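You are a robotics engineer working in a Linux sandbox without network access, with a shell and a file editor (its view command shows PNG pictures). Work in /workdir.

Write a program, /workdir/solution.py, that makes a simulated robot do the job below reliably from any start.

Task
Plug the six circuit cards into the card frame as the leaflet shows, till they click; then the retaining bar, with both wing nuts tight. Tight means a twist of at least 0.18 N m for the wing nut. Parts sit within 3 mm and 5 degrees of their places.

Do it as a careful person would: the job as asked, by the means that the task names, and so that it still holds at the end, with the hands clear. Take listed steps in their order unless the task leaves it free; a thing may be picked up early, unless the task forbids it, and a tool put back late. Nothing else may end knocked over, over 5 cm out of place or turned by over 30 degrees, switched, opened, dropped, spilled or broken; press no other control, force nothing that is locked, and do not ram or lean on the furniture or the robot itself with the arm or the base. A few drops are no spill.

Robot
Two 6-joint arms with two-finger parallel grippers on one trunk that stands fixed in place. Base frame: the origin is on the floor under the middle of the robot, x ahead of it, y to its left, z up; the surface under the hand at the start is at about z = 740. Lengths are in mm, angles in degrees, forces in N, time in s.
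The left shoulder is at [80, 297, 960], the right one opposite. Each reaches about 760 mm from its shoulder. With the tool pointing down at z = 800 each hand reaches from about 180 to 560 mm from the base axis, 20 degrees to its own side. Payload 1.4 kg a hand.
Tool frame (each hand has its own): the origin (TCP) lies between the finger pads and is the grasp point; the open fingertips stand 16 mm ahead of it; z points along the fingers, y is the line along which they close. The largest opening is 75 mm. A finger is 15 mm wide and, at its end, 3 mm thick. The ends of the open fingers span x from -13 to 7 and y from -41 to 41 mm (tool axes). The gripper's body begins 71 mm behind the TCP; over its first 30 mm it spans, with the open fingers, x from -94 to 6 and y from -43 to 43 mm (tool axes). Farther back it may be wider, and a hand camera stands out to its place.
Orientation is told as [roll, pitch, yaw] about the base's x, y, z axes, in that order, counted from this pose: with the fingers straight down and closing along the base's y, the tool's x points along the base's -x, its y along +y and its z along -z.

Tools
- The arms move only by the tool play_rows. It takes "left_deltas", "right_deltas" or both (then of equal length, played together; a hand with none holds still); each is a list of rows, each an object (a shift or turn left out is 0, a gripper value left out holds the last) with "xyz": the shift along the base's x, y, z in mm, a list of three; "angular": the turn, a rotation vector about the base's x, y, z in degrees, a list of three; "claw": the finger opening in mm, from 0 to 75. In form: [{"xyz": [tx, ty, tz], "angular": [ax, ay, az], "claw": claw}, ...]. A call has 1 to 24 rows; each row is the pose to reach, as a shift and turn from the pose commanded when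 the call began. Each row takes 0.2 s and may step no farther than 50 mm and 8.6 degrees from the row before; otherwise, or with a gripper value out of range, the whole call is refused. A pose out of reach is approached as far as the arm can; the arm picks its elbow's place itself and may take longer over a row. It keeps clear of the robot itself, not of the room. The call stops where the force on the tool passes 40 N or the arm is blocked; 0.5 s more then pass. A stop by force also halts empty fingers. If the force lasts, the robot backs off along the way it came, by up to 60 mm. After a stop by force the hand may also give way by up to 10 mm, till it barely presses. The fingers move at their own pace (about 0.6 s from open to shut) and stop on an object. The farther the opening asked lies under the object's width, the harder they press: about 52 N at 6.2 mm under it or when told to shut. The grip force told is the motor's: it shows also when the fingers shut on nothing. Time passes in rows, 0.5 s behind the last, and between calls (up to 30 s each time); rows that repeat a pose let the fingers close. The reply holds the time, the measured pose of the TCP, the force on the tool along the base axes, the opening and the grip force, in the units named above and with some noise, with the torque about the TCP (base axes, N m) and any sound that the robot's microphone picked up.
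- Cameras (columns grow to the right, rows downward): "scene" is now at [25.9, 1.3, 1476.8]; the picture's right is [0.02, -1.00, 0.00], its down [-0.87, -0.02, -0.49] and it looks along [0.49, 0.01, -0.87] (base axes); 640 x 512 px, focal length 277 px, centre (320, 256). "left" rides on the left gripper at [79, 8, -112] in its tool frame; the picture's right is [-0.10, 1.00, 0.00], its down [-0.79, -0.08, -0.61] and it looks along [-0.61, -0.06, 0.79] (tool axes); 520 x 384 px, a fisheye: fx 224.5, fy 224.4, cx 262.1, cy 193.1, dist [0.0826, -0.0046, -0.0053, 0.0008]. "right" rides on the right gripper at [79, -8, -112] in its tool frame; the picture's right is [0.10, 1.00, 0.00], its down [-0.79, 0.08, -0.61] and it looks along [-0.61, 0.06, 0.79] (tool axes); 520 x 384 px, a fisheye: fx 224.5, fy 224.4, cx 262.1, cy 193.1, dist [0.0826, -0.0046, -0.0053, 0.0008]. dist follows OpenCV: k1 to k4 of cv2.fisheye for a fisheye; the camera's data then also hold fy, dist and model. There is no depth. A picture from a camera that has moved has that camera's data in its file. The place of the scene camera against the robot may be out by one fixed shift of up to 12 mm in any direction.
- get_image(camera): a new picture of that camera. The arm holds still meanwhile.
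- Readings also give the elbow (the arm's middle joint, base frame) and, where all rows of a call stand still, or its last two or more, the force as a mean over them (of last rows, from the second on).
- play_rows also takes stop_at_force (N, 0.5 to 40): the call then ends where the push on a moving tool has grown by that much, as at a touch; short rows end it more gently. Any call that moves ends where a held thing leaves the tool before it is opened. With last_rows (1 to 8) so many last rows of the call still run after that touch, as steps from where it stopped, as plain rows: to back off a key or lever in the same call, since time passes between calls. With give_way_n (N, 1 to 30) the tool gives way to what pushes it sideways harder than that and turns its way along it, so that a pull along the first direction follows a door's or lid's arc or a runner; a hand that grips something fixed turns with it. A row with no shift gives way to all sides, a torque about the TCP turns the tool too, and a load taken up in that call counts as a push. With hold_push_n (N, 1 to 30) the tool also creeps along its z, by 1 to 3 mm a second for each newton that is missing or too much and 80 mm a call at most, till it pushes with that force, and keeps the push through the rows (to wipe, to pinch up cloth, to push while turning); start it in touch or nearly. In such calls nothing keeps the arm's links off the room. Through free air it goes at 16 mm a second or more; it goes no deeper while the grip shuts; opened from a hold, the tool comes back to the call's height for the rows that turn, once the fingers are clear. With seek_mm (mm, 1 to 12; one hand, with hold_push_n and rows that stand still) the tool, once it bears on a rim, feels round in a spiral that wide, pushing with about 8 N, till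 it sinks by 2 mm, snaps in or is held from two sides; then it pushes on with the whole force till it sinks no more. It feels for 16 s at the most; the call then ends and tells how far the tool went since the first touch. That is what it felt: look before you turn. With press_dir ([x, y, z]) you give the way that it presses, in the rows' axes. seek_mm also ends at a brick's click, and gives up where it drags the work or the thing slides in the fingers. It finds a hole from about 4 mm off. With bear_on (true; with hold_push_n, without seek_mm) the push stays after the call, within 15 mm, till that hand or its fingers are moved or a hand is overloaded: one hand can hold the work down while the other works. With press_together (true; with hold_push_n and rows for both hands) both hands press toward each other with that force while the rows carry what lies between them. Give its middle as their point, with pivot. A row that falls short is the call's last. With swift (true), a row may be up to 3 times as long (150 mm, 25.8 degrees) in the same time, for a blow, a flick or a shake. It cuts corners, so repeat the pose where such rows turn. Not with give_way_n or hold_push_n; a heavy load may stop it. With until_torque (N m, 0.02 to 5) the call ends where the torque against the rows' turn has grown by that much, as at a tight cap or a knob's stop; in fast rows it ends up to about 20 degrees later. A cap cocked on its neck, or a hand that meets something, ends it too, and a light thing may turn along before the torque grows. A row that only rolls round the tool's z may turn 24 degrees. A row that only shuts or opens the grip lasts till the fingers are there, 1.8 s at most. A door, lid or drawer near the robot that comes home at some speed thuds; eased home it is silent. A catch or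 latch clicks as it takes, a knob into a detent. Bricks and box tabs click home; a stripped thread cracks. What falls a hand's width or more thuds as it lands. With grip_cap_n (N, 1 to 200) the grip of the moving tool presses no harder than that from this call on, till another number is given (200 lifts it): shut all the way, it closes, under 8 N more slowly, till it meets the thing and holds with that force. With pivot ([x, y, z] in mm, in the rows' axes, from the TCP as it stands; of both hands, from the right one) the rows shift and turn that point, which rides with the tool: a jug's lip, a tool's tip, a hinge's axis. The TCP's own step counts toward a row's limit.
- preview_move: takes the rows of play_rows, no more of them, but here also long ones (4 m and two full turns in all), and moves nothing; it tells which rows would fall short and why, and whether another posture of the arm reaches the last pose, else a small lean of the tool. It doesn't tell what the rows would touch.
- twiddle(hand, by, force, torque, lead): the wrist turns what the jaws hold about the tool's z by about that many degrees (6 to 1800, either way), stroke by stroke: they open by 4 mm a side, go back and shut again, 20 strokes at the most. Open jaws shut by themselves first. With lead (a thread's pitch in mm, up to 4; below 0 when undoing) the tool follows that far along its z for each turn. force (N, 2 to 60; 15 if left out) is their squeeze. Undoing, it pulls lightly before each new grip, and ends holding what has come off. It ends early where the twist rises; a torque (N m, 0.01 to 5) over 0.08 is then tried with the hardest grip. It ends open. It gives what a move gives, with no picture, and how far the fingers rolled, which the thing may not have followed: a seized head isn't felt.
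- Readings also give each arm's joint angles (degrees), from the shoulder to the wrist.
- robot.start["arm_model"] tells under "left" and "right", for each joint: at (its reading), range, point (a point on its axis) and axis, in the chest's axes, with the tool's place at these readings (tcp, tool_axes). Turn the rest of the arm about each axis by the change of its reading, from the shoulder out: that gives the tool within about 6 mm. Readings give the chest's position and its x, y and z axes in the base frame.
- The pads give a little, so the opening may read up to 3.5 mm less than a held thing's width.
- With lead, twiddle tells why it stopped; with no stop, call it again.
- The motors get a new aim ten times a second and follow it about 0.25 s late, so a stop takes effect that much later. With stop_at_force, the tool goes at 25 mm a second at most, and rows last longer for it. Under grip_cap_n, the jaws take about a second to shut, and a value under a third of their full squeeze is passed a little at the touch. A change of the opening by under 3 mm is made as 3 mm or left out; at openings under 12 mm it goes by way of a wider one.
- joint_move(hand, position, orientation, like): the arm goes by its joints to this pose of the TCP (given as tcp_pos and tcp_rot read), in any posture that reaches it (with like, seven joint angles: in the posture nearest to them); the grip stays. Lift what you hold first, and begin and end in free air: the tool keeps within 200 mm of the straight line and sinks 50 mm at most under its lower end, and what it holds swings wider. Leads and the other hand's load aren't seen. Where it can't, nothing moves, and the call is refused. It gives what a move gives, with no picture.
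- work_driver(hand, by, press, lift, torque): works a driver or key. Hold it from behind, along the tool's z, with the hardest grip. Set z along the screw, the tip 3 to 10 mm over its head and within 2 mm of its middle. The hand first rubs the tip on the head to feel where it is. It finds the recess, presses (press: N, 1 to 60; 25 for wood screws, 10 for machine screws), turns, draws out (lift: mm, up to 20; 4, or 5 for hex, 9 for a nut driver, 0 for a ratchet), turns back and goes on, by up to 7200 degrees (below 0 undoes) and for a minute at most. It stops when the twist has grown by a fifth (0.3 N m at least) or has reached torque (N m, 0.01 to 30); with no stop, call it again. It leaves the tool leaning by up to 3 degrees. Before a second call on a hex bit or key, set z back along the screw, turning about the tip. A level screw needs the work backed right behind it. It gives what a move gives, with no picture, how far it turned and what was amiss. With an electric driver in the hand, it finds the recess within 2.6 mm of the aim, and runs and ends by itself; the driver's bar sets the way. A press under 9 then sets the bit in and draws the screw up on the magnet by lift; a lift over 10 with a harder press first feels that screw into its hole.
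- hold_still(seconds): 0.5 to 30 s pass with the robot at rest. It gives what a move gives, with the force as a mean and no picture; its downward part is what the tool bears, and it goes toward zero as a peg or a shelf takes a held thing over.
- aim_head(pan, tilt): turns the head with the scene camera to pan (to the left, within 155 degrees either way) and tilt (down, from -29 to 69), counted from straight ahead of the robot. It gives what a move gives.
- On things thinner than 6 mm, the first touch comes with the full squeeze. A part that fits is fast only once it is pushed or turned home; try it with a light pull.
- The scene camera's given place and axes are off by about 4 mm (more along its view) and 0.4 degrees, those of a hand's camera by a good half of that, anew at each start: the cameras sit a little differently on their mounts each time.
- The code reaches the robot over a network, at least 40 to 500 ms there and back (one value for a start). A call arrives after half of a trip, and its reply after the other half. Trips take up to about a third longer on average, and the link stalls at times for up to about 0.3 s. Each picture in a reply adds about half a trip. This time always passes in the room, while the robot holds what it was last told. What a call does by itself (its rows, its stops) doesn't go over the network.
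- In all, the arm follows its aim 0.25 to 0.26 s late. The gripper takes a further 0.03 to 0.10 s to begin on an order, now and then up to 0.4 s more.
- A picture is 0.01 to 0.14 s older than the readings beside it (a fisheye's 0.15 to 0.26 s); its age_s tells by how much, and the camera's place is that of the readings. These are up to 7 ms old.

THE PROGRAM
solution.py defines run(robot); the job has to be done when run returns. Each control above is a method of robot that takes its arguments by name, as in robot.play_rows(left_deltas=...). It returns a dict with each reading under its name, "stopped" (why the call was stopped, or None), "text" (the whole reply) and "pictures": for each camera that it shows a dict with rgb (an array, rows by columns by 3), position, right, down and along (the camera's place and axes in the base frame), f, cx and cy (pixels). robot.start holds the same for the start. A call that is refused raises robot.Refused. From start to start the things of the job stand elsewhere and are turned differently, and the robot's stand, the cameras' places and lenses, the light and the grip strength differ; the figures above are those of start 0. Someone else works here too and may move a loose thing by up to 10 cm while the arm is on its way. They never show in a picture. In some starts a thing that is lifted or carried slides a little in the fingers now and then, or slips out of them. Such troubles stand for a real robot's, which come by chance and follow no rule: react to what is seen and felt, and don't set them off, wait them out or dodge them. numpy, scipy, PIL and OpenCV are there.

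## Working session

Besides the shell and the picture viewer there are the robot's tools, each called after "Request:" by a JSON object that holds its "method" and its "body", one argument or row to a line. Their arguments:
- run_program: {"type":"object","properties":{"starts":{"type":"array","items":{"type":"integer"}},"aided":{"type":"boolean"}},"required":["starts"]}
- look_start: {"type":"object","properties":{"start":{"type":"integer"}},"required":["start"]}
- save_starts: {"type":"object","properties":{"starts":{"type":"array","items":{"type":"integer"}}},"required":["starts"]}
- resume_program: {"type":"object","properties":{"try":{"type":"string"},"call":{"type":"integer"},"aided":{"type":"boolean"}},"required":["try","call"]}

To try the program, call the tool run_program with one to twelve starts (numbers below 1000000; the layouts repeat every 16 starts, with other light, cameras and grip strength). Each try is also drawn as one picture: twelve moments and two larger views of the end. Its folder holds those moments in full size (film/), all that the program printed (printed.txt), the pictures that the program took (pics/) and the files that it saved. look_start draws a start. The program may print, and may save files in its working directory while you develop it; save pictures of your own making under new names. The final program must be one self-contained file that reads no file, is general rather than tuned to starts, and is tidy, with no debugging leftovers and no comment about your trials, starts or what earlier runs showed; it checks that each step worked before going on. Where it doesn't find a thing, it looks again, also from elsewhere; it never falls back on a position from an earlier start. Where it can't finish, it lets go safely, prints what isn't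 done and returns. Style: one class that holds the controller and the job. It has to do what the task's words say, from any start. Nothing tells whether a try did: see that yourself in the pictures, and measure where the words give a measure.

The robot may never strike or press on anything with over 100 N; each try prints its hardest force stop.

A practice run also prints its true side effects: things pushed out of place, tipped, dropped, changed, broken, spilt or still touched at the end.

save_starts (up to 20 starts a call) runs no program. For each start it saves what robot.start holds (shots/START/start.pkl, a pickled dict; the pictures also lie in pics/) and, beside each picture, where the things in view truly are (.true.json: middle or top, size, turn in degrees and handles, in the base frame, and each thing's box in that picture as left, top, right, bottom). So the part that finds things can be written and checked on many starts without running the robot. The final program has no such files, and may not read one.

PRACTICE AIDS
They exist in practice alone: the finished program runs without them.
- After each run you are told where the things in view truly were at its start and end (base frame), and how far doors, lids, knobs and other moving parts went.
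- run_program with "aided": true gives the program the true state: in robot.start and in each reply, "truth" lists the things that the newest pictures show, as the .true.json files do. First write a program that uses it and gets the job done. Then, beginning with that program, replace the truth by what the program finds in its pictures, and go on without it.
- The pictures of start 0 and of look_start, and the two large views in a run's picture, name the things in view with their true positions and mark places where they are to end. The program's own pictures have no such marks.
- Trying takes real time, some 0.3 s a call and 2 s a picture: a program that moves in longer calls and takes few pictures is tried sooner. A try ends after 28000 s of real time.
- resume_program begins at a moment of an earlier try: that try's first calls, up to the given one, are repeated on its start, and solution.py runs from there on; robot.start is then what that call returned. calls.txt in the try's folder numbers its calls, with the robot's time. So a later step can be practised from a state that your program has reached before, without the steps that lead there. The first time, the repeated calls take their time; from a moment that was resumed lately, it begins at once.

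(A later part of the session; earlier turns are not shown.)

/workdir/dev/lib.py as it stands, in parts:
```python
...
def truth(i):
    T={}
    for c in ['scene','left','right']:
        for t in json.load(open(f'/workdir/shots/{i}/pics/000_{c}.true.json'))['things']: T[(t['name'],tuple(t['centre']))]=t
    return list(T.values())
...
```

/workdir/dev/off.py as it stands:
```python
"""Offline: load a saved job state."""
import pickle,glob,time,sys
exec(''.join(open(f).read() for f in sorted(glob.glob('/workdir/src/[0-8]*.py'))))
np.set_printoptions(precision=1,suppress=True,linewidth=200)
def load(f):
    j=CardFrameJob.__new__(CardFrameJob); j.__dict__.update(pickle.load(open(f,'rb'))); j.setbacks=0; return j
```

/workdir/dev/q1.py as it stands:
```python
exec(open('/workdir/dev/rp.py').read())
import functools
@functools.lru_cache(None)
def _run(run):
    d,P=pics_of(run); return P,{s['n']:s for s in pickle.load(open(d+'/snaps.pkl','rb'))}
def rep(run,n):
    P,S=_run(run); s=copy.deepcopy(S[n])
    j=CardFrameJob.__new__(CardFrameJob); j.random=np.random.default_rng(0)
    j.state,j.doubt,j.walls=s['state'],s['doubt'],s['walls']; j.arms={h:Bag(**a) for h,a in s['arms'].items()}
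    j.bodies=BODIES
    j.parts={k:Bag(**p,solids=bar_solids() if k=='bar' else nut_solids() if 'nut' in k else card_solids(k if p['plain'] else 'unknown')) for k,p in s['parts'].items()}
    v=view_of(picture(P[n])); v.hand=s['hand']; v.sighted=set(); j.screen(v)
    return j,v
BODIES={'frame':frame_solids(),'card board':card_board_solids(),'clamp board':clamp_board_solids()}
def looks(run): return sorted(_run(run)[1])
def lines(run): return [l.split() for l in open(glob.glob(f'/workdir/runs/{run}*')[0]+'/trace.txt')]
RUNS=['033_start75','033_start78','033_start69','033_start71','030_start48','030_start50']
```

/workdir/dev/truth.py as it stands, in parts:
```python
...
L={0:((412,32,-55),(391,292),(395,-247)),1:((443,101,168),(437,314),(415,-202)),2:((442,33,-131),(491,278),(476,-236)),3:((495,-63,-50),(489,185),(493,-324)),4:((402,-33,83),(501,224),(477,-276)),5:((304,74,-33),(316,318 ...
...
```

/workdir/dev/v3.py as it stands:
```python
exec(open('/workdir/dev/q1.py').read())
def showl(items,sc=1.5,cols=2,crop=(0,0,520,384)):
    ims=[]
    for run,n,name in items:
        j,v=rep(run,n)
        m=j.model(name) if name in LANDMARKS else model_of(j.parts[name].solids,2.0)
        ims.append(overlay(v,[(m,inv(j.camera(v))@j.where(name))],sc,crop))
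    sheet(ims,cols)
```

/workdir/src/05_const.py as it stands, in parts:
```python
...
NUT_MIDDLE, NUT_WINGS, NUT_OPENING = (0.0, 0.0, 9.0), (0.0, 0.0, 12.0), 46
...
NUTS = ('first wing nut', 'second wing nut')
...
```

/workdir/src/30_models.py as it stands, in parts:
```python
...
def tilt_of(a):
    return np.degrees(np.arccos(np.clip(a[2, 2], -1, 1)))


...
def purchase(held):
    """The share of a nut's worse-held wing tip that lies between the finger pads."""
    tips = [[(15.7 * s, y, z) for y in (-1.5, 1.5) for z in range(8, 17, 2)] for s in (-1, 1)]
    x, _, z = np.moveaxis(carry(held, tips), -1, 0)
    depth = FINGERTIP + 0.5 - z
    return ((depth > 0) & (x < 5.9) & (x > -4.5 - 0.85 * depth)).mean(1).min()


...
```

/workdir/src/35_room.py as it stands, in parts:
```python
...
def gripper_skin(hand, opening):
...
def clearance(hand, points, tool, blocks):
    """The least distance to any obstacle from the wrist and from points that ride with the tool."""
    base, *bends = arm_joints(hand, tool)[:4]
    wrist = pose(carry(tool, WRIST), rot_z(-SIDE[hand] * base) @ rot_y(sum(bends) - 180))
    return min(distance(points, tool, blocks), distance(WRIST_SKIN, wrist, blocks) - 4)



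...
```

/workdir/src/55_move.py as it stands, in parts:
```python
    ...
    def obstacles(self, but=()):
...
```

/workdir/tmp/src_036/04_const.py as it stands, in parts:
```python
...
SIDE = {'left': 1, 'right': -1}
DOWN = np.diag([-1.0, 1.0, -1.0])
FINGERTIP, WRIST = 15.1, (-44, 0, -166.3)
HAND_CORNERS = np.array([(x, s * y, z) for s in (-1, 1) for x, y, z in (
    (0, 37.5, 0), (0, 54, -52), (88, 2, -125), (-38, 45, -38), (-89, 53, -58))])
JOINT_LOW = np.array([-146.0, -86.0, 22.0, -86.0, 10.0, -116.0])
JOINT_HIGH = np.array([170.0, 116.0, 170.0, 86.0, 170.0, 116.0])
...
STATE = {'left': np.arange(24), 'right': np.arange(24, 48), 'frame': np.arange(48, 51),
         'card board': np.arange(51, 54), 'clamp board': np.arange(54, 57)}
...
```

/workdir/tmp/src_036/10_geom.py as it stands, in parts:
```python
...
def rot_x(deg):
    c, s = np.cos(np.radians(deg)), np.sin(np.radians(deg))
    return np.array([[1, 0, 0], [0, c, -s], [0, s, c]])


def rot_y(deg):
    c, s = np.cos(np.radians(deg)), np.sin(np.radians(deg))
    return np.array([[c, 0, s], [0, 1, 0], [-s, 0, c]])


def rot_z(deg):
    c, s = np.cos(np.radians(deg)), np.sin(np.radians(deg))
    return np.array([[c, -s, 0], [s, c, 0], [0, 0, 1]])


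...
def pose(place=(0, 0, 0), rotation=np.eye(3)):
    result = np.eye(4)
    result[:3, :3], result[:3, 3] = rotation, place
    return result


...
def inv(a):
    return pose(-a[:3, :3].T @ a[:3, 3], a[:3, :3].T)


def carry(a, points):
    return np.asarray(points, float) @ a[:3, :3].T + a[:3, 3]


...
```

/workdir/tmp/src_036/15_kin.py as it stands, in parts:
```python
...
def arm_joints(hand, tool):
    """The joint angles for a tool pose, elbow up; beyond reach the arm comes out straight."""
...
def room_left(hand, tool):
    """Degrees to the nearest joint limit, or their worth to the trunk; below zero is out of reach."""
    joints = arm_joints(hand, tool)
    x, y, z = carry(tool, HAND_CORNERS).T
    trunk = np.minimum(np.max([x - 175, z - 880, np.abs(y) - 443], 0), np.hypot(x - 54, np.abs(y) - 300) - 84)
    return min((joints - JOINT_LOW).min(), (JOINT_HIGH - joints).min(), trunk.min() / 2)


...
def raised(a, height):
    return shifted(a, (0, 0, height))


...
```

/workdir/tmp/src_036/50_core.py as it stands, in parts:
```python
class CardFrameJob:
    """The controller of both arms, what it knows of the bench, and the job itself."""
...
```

```bash
cd /workdir; cat > dev/w5.py <<'E'
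exec(open('/workdir/dev/v3.py').read())
def load(p):
    j=CardFrameJob.__new__(CardFrameJob); j.__dict__.update(pickle.load(open(p,'rb'))); j.trace=lambda *a: print(*a); return j
self=j=load('/workdir/runs/037_start101/before second wing nut.pkl'); name=NUTS[1]
where=j.where(name); print(where.round(2), tilt_of(where), j.where('clamp board')[:3,3])
for hand in SIDE:
  points, blocks = gripper_skin(hand, NUT_OPENING), self.obstacles(but=[name])
  for side, lean in product((1, -1), range(-35,46,10)):
    across = side * where[:3, 0]
    yaw, slant = np.degrees([np.arctan2(-across[0], across[1]), np.arcsin(across[2])])
    for share in (1,0.5,0):
        turn = rot_z(yaw) @ rot_x(share * slant) @ rot_y(-lean) @ DOWN
        tool = pose(carry(where, NUT_WINGS), turn) @ pose((-0.7, 0, 4 - FINGERTIP))
        q=arm_joints(hand,tool); jr=min((q-JOINT_LOW).min(),(JOINT_HIGH-q).min())
        x,y,z=carry(tool,HAND_CORNERS).T
        lift = next((z for z in np.arange(-3,9,0.5) if clearance(hand, points, raised(tool, z), blocks) > 1.2), None)
        if jr>0 and x[z<880].min()>150: print(hand,side,lean,share,'yaw %.0f slant %.0f'%(yaw,slant),'joint room %.0f'%jr,'room %.1f'%room_left(hand,tool),'minx %.0f'%x[z<880].min(),x.argmin(),lift, lift is not None and purchase(inv(raised(tool,lift))@where), carry(tool,points)[:,0].min().round())
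E
python dev/w5.py; grep -rl preview dev/*.py | head; grep -n "175" dev/*.py | head
```

```text
[[   0.78   -0.49    0.4   170.18]
 [   0.47    0.04   -0.88 -153.81]
 [   0.42    0.87    0.26  746.68]
 [   0.      0.      0.      1.  ]] 74.77646381502944 [ 335.65 -164.63  740.  ]
dev/dbg.py
dev/e5.py
dev/x11.py
dev/kin.py:11:LO=np.array([-148,-88,2,-88,2,-118.]);HI=np.array([173,118,175,88,178,118.])
dev/o1.py:2:L={0:((412,32,-55),(391,292),(395,-247)),1:((443,101,168),(437,314),(415,-202)),2:((442,33,-131),(491,278),(476,-236)),3:((495,-63,-50),(489,185),(493,-324)),4:((402,-33,83),(501,224),(477,-276)),5:((304,74,-33),(316,318),(348,-161)),6:((395,10,162),(386,239),(370,-316)),7:((462,-70,97),(493,181),(491,-321)),8:((426,61,148),(443,308),(425,-208)),9:((452,140,-175),(497,323),(490,-170)),10:((392,-31,-115),(423,236),(424,-284)),11:((527,-30,-9),(532,170),(521,-316)),12:((365,-87,-23),(382,156),(394,-337)),13:((469,80,-27),(497,307),(471,-207)),14:((469,-125,-9),(476,101),(479,-345)),15:((427,31,-70),(434,292),(448,-249))}
dev/truth.py:4:L={0:((412,32,-55),(391,292),(395,-247)),1:((443,101,168),(437,314),(415,-202)),2:((442,33,-131),(491,278),(476,-236)),3:((495,-63,-50),(489,185),(493,-324)),4:((402,-33,83),(501,224),(477,-276)),5:((304,74,-33),(316,318),(348,-161)),6:((395,10,162),(386,239),(370,-316)),7:((462,-70,97),(493,181),(491,-321)),8:((426,61,148),(443,308),(425,-208)),9:((452,140,-175),(497,323),(490,-170)),10:((392,-31,-115),(423,236),(424,-284)),11:((527,-30,-9),(532,170),(521,-316)),12:((365,-87,-23),(382,156),(394,-337)),13:((469,80,-27),(497,307),(471,-207)),14:((469,-125,-9),(476,101),(479,-345)),15:((427,31,-70),(434,292),(448,-249))}
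dev/v2.py:3:def showh(items,crop=(175,105,350,260),sc=3,cols=3):
```

```bash
cd /workdir; cat > dev/w6.py <<'E'
exec(open('/workdir/dev/v3.py').read())
exec(open('/workdir/dev/truth.py').read().split('\n')[3])
import sys
for run in sys.argv[1:]:
    S=pickle.load(open(glob.glob(f'/workdir/runs/{run}*')[0]+'/snaps.pkl','rb')); lay=L[int(run.split('start')[1])%16]
    print(run)
    for s in S[::max(len(S)//int(os.environ.get('K',6)),1)]:
        st=s['state']; print(' ',s['n'],s['hand'][0],(st[48:50]-lay[0][:2]).round(),(st[51:53]-lay[1]).round(),(st[54:56]-lay[2]).round(),st[STATE[s['hand']][:6]].round(1))
E
sed -i '1a import os' dev/w6.py; K=16 python dev/w6.py 037_start101; K=3 python dev/w6.py 037_start{96,99,103,110}
```

```text
037_start101
  7 r [-9. -2.] [-4. -3.] [0. 8.] [-0.5 -0.7 -0.2  3.2  1.1 -0.5]
  39 l [  6. -15.] [-6.  0.] [-11.  -1.] [ 1.3 -0.6 -0.5  0.9  0.6 -6.7]
  52 l [  7. -15.] [-4. -1.] [-11.  -1.] [ 1.2 -0.6 -0.5  0.9  0.2 -7. ]
  68 l [  7. -15.] [-4.  0.] [-11.  -1.] [ 1.1 -0.5 -0.5  1.   0.3 -7.1]
  86 l [  7. -15.] [-4.  1.] [-12.  -1.] [ 1.1 -0.6 -0.4  0.9  0.2 -7.2]
  99 l [  7. -15.] [-4.  1.] [-12.  -1.] [ 1.1 -0.6 -0.4  0.8  0.2 -7.2]
  116 l [  7. -14.] [-4.  1.] [-11.  -0.] [ 1.1 -0.5 -0.4  0.9  0.2 -7.3]
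  134 l [  7. -14.] [-4.  1.] [-11.  -0.] [ 1.1 -0.5 -0.4  0.9  0.3 -7.3]
  148 l [  7. -15.] [-4.  1.] [-11.  -0.] [ 1.1 -0.4 -0.4  0.9  0.3 -7.3]
  167 l [  7. -14.] [-3.  0.] [-11.  -0.] [ 1.1 -0.4 -0.4  0.9  0.3 -7.3]
  186 r [  6. -16.] [-3. -1.] [-13.  -2.] [-0.3  0.5 -1.5  4.   1.1 -0.2]
  199 r [  5. -17.] [-3. -2.] [-14.  -3.] [-0.4  0.3 -1.3  4.   1.1 -0.1]
  213 r [  6. -18.] [-4. -2.] [-13.  -3.] [-0.4  0.8 -1.4  4.   1.  -0.4]
  228 r [  6. -19.] [-4. -3.] [-13.  -4.] [-0.5  0.6 -1.2  4.   0.7 -0.5]
  246 r [  5. -19.] [-4. -3.] [-12.  -4.] [-0.6  0.8 -1.2  3.9  0.6 -0.7]
  263 r [  6. -19.] [-5. -3.] [-12.  -5.] [-0.6  0.8 -1.2  3.9  0.6 -0.7]
  306 l [  7. -18.] [ 7. -4.] [-12.  -4.] [ 1.6 -0.2 -0.5  0.9  0.3 -7.1]
  361 l [  7. -18.] [ 7. -4.] [-12.  -4.] [ 1.6 -0.2 -0.5  0.9  0.3 -7.1]
  423 l [  7. -18.] [-2. -3.] [-12.  -4.] [ 1.6 -0.2 -0.5  0.9  0.3 -7.1]
037_start96
  7 r [ 5. -2.] [ 8. -1.] [ 4. -8.] [-0.2 -0.8 -0.4 -1.1  0.  -0.8]
  136 l [ 5. -3.] [ 6. -4.] [ 5. -4.] [-0.7 -0.5 -0.9 -0.9 -2.1  1.9]
  286 l [ 5. -3.] [ 6. -4.] [ 4. -5.] [-0.7 -0.9 -0.6 -1.1 -1.9  2.1]
  556 r [ 5. -2.] [ 6. -4.] [ 6. -3.] [-0.5 -1.  -0.3 -1.2 -0.4 -1.4]
037_start99
  7 r [ 3. -0.] [4. 0.] [ 1. -1.] [ 0.1 -1.3 -0.  -1.3 -0.1 -0. ]
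  304 r [4. 2.] [3. 2.] [5. 1.] [ 0.1 -1.4 -0.2 -1.5 -0.3 -0.5]
  575 r [4. 3.] [3. 2.] [5. 2.] [ 0.1 -1.  -0.5 -1.3 -0.6 -0.6]
037_start103
  7 r [-1.  8.] [1. 9.] [0. 9.] [ 0.9 -1.  -0.4 -1.2 -0.7  1. ]
  211 l [2. 5.] [0. 5.] [6. 6.] [-0.4 -1.2 -0.7  0.2  1.  -1. ]
  374 r [3. 6.] [1. 7.] [8. 7.] [ 0.3 -0.3 -1.2 -1.  -1.5 -0.5]
037_start110
  7 r [ 7. -2.] [ 8. -2.] [ 6. -2.] [ 0.4 -0.7 -1.2 -1.3  2.  -0.8]
  199 l [4. 4.] [-1.  3.] [8. 3.] [-1.4 -0.5 -0.9  1.4 -0.9  2.3]
  373 r [4. 4.] [0. 4.] [7. 4.] [ 1.6 -1.4 -0.1 -1.9  2.4 -0.8]
  726 r [5. 4.] [2. 5.] [8. 5.] [ 1.5 -1.4 -0.  -2.   2.2 -0.8]
```

```bash
cd /workdir; head -c 2500 dev/x11.py; echo ....; grep -l "HAND_CORNERS" dev/*.py; ls runs | tr '\n' ' '; python - <<'E'
import json,glob
for f in sorted(glob.glob('/workdir/shots/5/pics/*scene.true.json')): 
    for t in json.load(open(f)) if isinstance(json.load(open(f)),list) else json.load(open(f))['things']: 
        if 'nut' in t['name'] or 'table' in t['name']: print(t)
E
```

```text
def main(j):
    for hand, goal in (('left',aim((200, 480, 1000), 40)),('right',aim((380,-180,950),20))):
        arm=j.arms[hand]
        j.follow(hand, np.linspace(arm_joints(hand, arm.goal), arm_joints(hand, goal), 14)[1:])
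    hand='right'; arm=j.arms[hand]; rng=np.random.default_rng(int(j.robot.start['left_tcp_pos'][0]*10)); out=[]
    while len(out)<300:
        p=np.array([330,rng.uniform(-480,130),rng.uniform(750,980)])
        tool=aim(p,bearing_of(hand,p-(90,0,0))+rng.uniform(-95,95),rng.choice([0,0,rng.uniform(-35,45)]))
        ok=[room_left(hand,shifted(tool,(-d,0,0)))>2 for d in range(0,240,10)]
        far=10*(ok.index(False)-1) if False in ok else 230
        if far<60: continue
        rows=[{'xyz':(t[:3,3]-arm.command[:3,3]).tolist(),'angular':vec_of(t[:3,:3]@arm.command[:3,:3].T).tolist()} for t in (tool,shifted(tool,(-far,0,0)))]
        r=j.robot.preview_move(right_deltas=rows)
        out.append((tool,far,r['text']))
    pickle.dump(out,open('prev.pkl','wb'))
....
dev/w5.py
002_start3 003_start3 004_start0 005_start0 006_start0 007_start0 008_start15 008_start6 009_start0 009_start6 010_start1 010_start2 011_start0 011_start5 012_start0 013_start0 014_start0 015_start0 015_start5 016_start0 016_start5 017_start16 017_start18 017_start19 017_start21 017_start25 017_start27 017_start28 017_start30 017_start31 017_start38 018_start28 018_start30 019_start28 019_start30 020_start28 021_start28 022_start28 023_start28 024_start28 025_start30 026_start30 027_start0 027_start5 028_start0 028_start5 029_start48 029_start50 030_start48 030_start50 031_start48 032_start48 033_start69 033_start71 033_start75 033_start78 034_start81 034_start83 034_start89 034_start92 035_start89 036_start83 036_start88 036_start90 036_start93 037_start100 037_start101 037_start102 037_start103 037_start105 037_start107 037_start109 037_start110 037_start111 037_start96 037_start98 037_start99 {'name': 'wing nut', 'centre': [187.0, -162.0, 749.0], 'size': [32.0, 12.0, 19.0], 'yaw': 33.0, 'tilt': 75,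 'foot_top_z': [734.0, 763.0]}
{'name': 'wing nut', 'centre': [269.0, -230.0, 756.0], 'size': [32.0, 12.0, 19.0], 'yaw': 71.0, 'tilt': 90, 'foot_top_z': [750.0, 762.0], 'box': [433, 323, 447, 334]}
```

```bash
cd /workdir; grep -n "study second\|study first" runs/037_start101/trace.txt; cat > dev/w1.py <<'E'
exec(open('/workdir/dev/v3.py').read())
L=lines('037_start101'); n=[int(l[0]) for l in L if l[2:4]==['study','second']][0]
ls=[k for k in looks('037_start101') if k<=n][-2:]
showl([('037_start101',k,'clamp board') for k in ls],sc=1.25)
E
python dev/w1.py
```

```text
490:213 435s study first wing nut 0.5613905 q0.78 n291 91.15 [ 72.01 -82.98 17.38]
501:218 446s study second wing nut 0.37582988 q0.70 n328 74.78 [ 3.84 -165.78 6.68]
552:242 499s study first wing nut 0.42411023 q0.75 n337 3.72 [ 21.01 -38.81 10.38]
```

View /workdir/tmp/m.png

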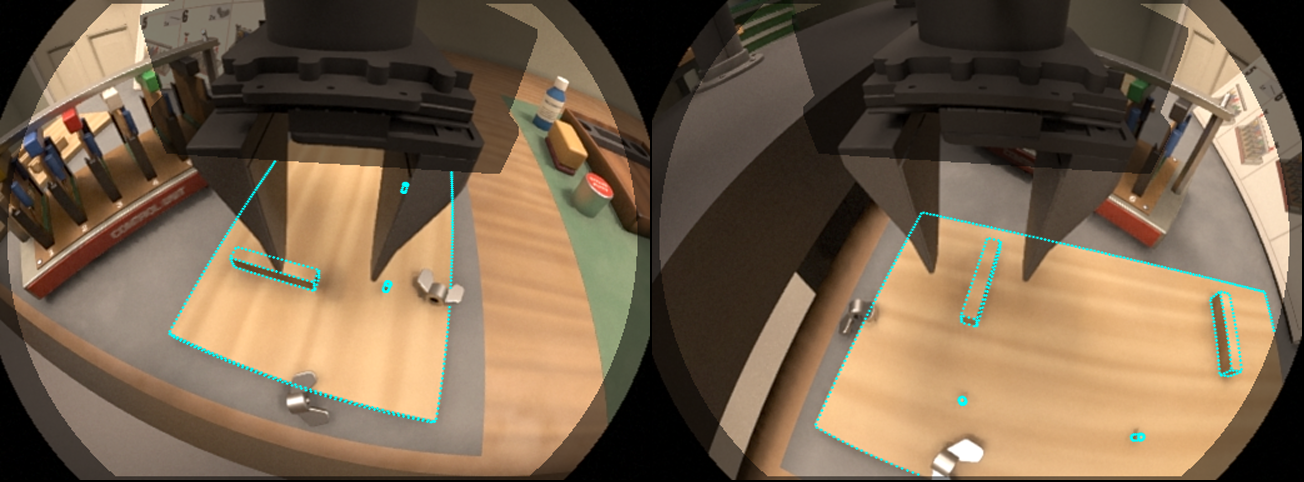

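```bash
cd /workdir && wc -l src/*.py dev/dbg.py && cat src/00_head.py src/04_const.py src/05_const.py src/10_geom.py src/15_kin.py
```

```text
    17 src/00_head.py
    20 src/04_const.py
    30 src/05_const.py
    63 src/10_geom.py
   119 src/15_kin.py
   319 src/20_vision.py
    72 src/25_search.py
   157 src/30_models.py
    63 src/35_room.py
   226 src/50_core.py
   207 src/55_move.py
   126 src/60_survey.py
   137 src/65_hold.py
    76 src/70_cards.py
    39 src/72_bar.py
   176 src/74_nuts.py
   171 src/76_screw.py
    60 src/80_job.py
    57 dev/dbg.py
  2135 total
"""Plugs six circuit cards into the card frame, lays the retaining bar on and tightens the wing nuts.

The arms are soft and their readings are off, so every step is steered by fitting solid models
of the things to the hand cameras' pictures. Poses are 4 x 4 matrices in millimetres; angles
are in degrees.
"""
from functools import lru_cache
from itertools import product
from types import SimpleNamespace as Bag

import cv2
import numpy as np
from numpy.linalg import norm
from scipy.ndimage import median_filter
from scipy.optimize import linear_sum_assignment
from scipy.spatial.transform import Rotation

# The robot.
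SIDE = {'left': 1, 'right': -1}
DOWN = np.diag([-1.0, 1.0, -1.0])
FINGERTIP, WRIST = 15.1, (-44, 0, -166.3)
HAND_CORNERS = np.array([(x, s * y, z) for s in (-1, 1) for x, y, z in (
    (0, 37.5, 0), (0, 54, -52), (88, 2, -125), (-38, 45, -38), (-89, 53, -58))])
JOINT_LOW = np.array([-146.0, -86.0, 22.0, -86.0, 10.0, -116.0])
JOINT_HIGH = np.array([170.0, 116.0, 170.0, 86.0, 170.0, 116.0])
JOINT_STIFFNESS = np.array([80.0, 80.0, 80.0, 10.0, 10.0, 10.0])   # N m per radian
JOINT_FRICTION = np.array([0.29, 0.76, 0.43, 0.39, 0.45, 0.35])    # degrees that a joint trails
JOINT_DROOP = np.array([0.0, 0.12, 0.08, 0.0, 0.0, 0.0])
JOINT_BACKLASH = np.array([0.15, 0.0, 0.0, 0.0, 0.05, 0.05])
JOINT_SAG = np.array([0.0, 0.09, 0.16, 0.5, 0.1, 0.0])             # degrees per N m
JOINT_PLAY = np.array([0.15, 0.12, 0.15, 0.18, 0.18, 0.15])

# Where each arm's errors and each large thing's place lie in the filter's state.
STATE = {'left': np.arange(24), 'right': np.arange(24, 48), 'frame': np.arange(48, 51),
         'card board': np.arange(51, 54), 'clamp board': np.arange(54, 57)}
LANDMARKS = ('frame', 'card board', 'clamp board')

# Red, green, blue as a lit top face shows them, and how far off that may be.
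COLOURS = {
    'unknown': (128, 115, 100, 150), 'mat': (125, 112, 105, 35), 'wood': (235, 180, 112, 35),
    'table': (195, 130, 85, 45),
    'strip': (205, 152, 98, 40), 'steel': (160, 147, 130, 110), 'plate': (175, 160, 135, 80),
    'panel': (170, 45, 32, 35), 'board': (170, 112, 62, 30), 'socket': (85, 125, 75, 25),
    'guide': (48, 38, 34, 22), 'hole': (20, 20, 15, 25), 'finger': (60, 50, 46, 30),
    'card': (225, 148, 70, 35), 'yellow': (250, 200, 50, 35),
    'blue': (85, 115, 190, 30), 'red': (225, 55, 45, 35), 'white': (250, 240, 220, 35),
    'green': (65, 165, 70, 35), 'black': (70, 60, 58, 45)}

# The leaflet: the handles' colours from slot 1 to slot 6.
LEAFLET = ('yellow', 'blue', 'red', 'white', 'green', 'black')

# The things, each measured from the middle of its foot.
TABLE, BOARD_TOP = 740.0, 10.0
SLOTS = (-90.0, -54.0, -18.0, 18.0, 54.0, 90.0)
STUDS = (-118.0, 118.0)
SOCKET_TOP, GUIDE_TOP, POST_TOP, STUD_TOP = 38.7, 76.2, 109.9, 127.0
CARD_HOME, CARD_TAB, CARD_SHOULDER, CARD_TOP = 29.8, 8.0, 65.8, 77.8
CARD_OPENING, BAR_OPENING = 66, 36
HOLDERS = tuple(product((50.0, 0.0, -50.0), (-90.0, 30.0)))
BAR_THICKNESS = 7.0
NUT_MIDDLE, NUT_WINGS, NUT_OPENING = (0.0, 0.0, 9.0), (0.0, 0.0, 12.0), 46
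HEADINGS = np.arange(0, 360, 10)
IMPOSSIBLE = 100.0   # the cost of a way that cannot be gone
BENCH_MIDDLE, FRAME_DRAW = (400.0, 0.0, TABLE), 30.0
TIGHT = 0.35   # N m over the twist of a nut that runs freely
NUTS = ('first wing nut', 'second wing nut')
NUT_LOOSE, NUT_SEAT, PITCH = STUD_TOP - 5.3, POST_TOP + BAR_THICKNESS, 0.8
# ------------------------------------------------------------------ poses

def rot_x(deg):
    c, s = np.cos(np.radians(deg)), np.sin(np.radians(deg))
    return np.array([[1, 0, 0], [0, c, -s], [0, s, c]])


def rot_y(deg):
    c, s = np.cos(np.radians(deg)), np.sin(np.radians(deg))
    return np.array([[c, 0, s], [0, 1, 0], [-s, 0, c]])


def rot_z(deg):
    c, s = np.cos(np.radians(deg)), np.sin(np.radians(deg))
    return np.array([[c, -s, 0], [s, c, 0], [0, 0, 1]])


def rot_vec(degrees):
    return cv2.Rodrigues(np.radians(np.asarray(degrees, float)))[0]


def vec_of(rotation):
    return Rotation.from_matrix(rotation).as_rotvec(degrees=True)


def pose(place=(0, 0, 0), rotation=np.eye(3)):
    result = np.eye(4)
    result[:3, :3], result[:3, 3] = rotation, place
    return result


def flat(x, y, z, yaw=0.0):
    return pose((x, y, z), rot_z(yaw))


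def inv(a):
    return pose(-a[:3, :3].T @ a[:3, 3], a[:3, :3].T)


def carry(a, points):
    return np.asarray(points, float) @ a[:3, :3].T + a[:3, 3]


def nudge(step):
    """The pose for a shift (mm) and a rotation vector (degrees)."""
    return pose(step[:3], rot_vec(step[3:]))


def step_of(a):
    return np.r_[a[:3, 3], vec_of(a[:3, :3])]


def yaw_of(a):
    return np.degrees(np.arctan2(a[1, 0] - a[0, 1], a[0, 0] + a[1, 1]))


def wrap(deg, period=360.0):
    return (deg + period / 2) % period - period / 2


def unit(v):
    return v / np.maximum(norm(v, axis=-1, keepdims=True), 1e-9)


# ------------------------------------------------------------------ the arms

def arm_pose(hand, joints):
    """The tool's pose for the six joint angles."""
    s = SIDE[hand]
    base, shoulder, elbow, pitch, swing, roll = joints
    turn = rot_z(-s * base)
    place = np.array([60.0, 300.0 * s, 960.0]) + turn @ (20, 0, 0)
    for joint, link in ((rot_y(shoulder), (0, 0, 264)), (rot_y(elbow - 90), (245, 0, 60)),
                        (rot_y(pitch - 90), (0, 0, -74)),
                        (rot_x(s * (swing - 90)) @ rot_z(s * roll), WRIST)):
        turn = turn @ joint
        place = place + turn @ link
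    return pose(place, turn @ DOWN)


def arm_joints(hand, tool):
    """The joint angles for a tool pose, elbow up; beyond reach the arm comes out straight."""
    s = SIDE[hand]
    wrist = carry(tool, WRIST) - (60, 300 * s, 960)
    bearing = np.degrees(np.arctan2(wrist[1], wrist[0]))
    m = rot_z(-bearing) @ tool[:3, :3] @ DOWN
    lean = np.arctan2(m[0, 2], m[2, 2])
    out = np.hypot(wrist[0], wrist[1]) - 20 + 74 * np.sin(lean)
    up = wrist[2] + 74 * np.cos(lean)
    upper, fore = 264.0, np.hypot(245, 60)
    fold = np.arccos(np.clip((out ** 2 + up ** 2 - upper ** 2 - fore ** 2) / (2 * upper * fore), -1, 1))
    shoulder = np.arctan2(out, up) - np.arctan2(fore * np.sin(fold), upper + fore * np.cos(fold))
    elbow = fold + np.arctan2(60, 245)
    joints = np.degrees([0, shoulder, elbow, lean + np.pi - shoulder - elbow,
                         np.pi / 2 - s * np.arcsin(np.clip(m[1, 2], -1, 1)),
                         s * np.arctan2(m[1, 0], m[1, 1])])
    joints[0] = -s * bearing
    return joints


def room_left(hand, tool):
    """Degrees to the nearest joint limit, or their worth to the trunk; below zero is out of reach."""
    joints = arm_joints(hand, tool)
    x, y, z = carry(tool, HAND_CORNERS).T
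    trunk = np.minimum(np.max([x - 175, z - 880, np.abs(y) - 443], 0), np.hypot(x - 54, np.abs(y) - 300) - 84)
    return min((joints - JOINT_LOW).min(), (JOINT_HIGH - joints).min(), trunk.min() / 2)


def arm_jacobian(hand, joints):
    """Shift (mm) and turn (degrees) of the tool, in base axes, per degree of each joint."""
    here = arm_pose(hand, joints)
    moved = [arm_pose(hand, joints + 0.01 * axis) for axis in np.eye(6)]
    return np.array([np.r_[m[:3, 3] - here[:3, 3], vec_of(m[:3, :3] @ here[:3, :3].T)]
                     for m in moved]).T / 0.01


def aim(place, yaw, lean=0.0):
    """A tool pose: fingers down, leaning forward by `lean`, then turned to `yaw`."""
    return pose(place, rot_z(yaw) @ rot_y(-lean) @ DOWN)



def weight_torques(hand, joints):
    """Roughly what the arm's own weight asks of each joint, in N m."""
    def energy(angles):
        elbow = rot_y(angles[1]) @ (0, 0, 264)
        wrist = elbow + rot_y(angles[1] + angles[2] - 90) @ (245, 0, 60)
        gripper = carry(arm_pose(hand, angles), (-35, 0, -110))
        return 9.81e-3 * (1.2 * elbow[2] + 0.95 * wrist[2] + 0.95 * gripper[2])

    here = energy(joints)
    return np.array([here - energy(joints + 0.01 * axis) for axis in np.eye(6)]) / np.radians(0.01)


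def yielding(hand, joints, force):
    """How far the joints' aims must lead for the tool to exert a force (N, base axes)."""
    lever = np.degrees(arm_jacobian(hand, joints)[:3]) / 1000
    return np.degrees(lever.T @ force / JOINT_STIFFNESS)


def spread_about(axes, spread):
    """The covariance of a pose that is this unsure (mm, degrees) along and about some axes in it."""
    turn = axes[:3, :3]
    lever = np.block([[turn, np.radians(np.cross(axes[:3, 3], turn.T)).T], [np.zeros((3, 3)), turn]])
    return lever @ np.diag(np.square(spread)) @ lever.T


def shifted(a, shift):
    return pose(a[:3, 3] + shift, a[:3, :3])


def raised(a, height):
    return shifted(a, (0, 0, height))


def turned(a, degrees, pivot):
    """A pose turned by a rotation vector about a point."""
    return pose(pivot) @ pose(rotation=rot_vec(degrees)) @ pose(-np.asarray(pivot)) @ a


def between(a, b, share):
    turn = rot_vec(share * vec_of(b[:3, :3] @ a[:3, :3].T))
    return pose(a[:3, 3] + share * (b[:3, 3] - a[:3, 3]), turn @ a[:3, :3])


def gap(a, b):
    """Distance and angle between two poses."""
    return norm(b[:3, 3] - a[:3, 3]), norm(vec_of(b[:3, :3] @ a[:3, :3].T))


def parking(hand):
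    """A pose out of the other arm's way and out of the head camera's view of the bench."""
    return aim((200, 480 * SIDE[hand], 1000), 40 * SIDE[hand])


def bearing_of(hand, place):
    return np.degrees(np.arctan2(place[1] - 300 * SIDE[hand], place[0] - 60))


def range_of(hand, place):
    return np.hypot(place[..., 0] - 60, place[..., 1] - 300 * SIDE[hand])
```

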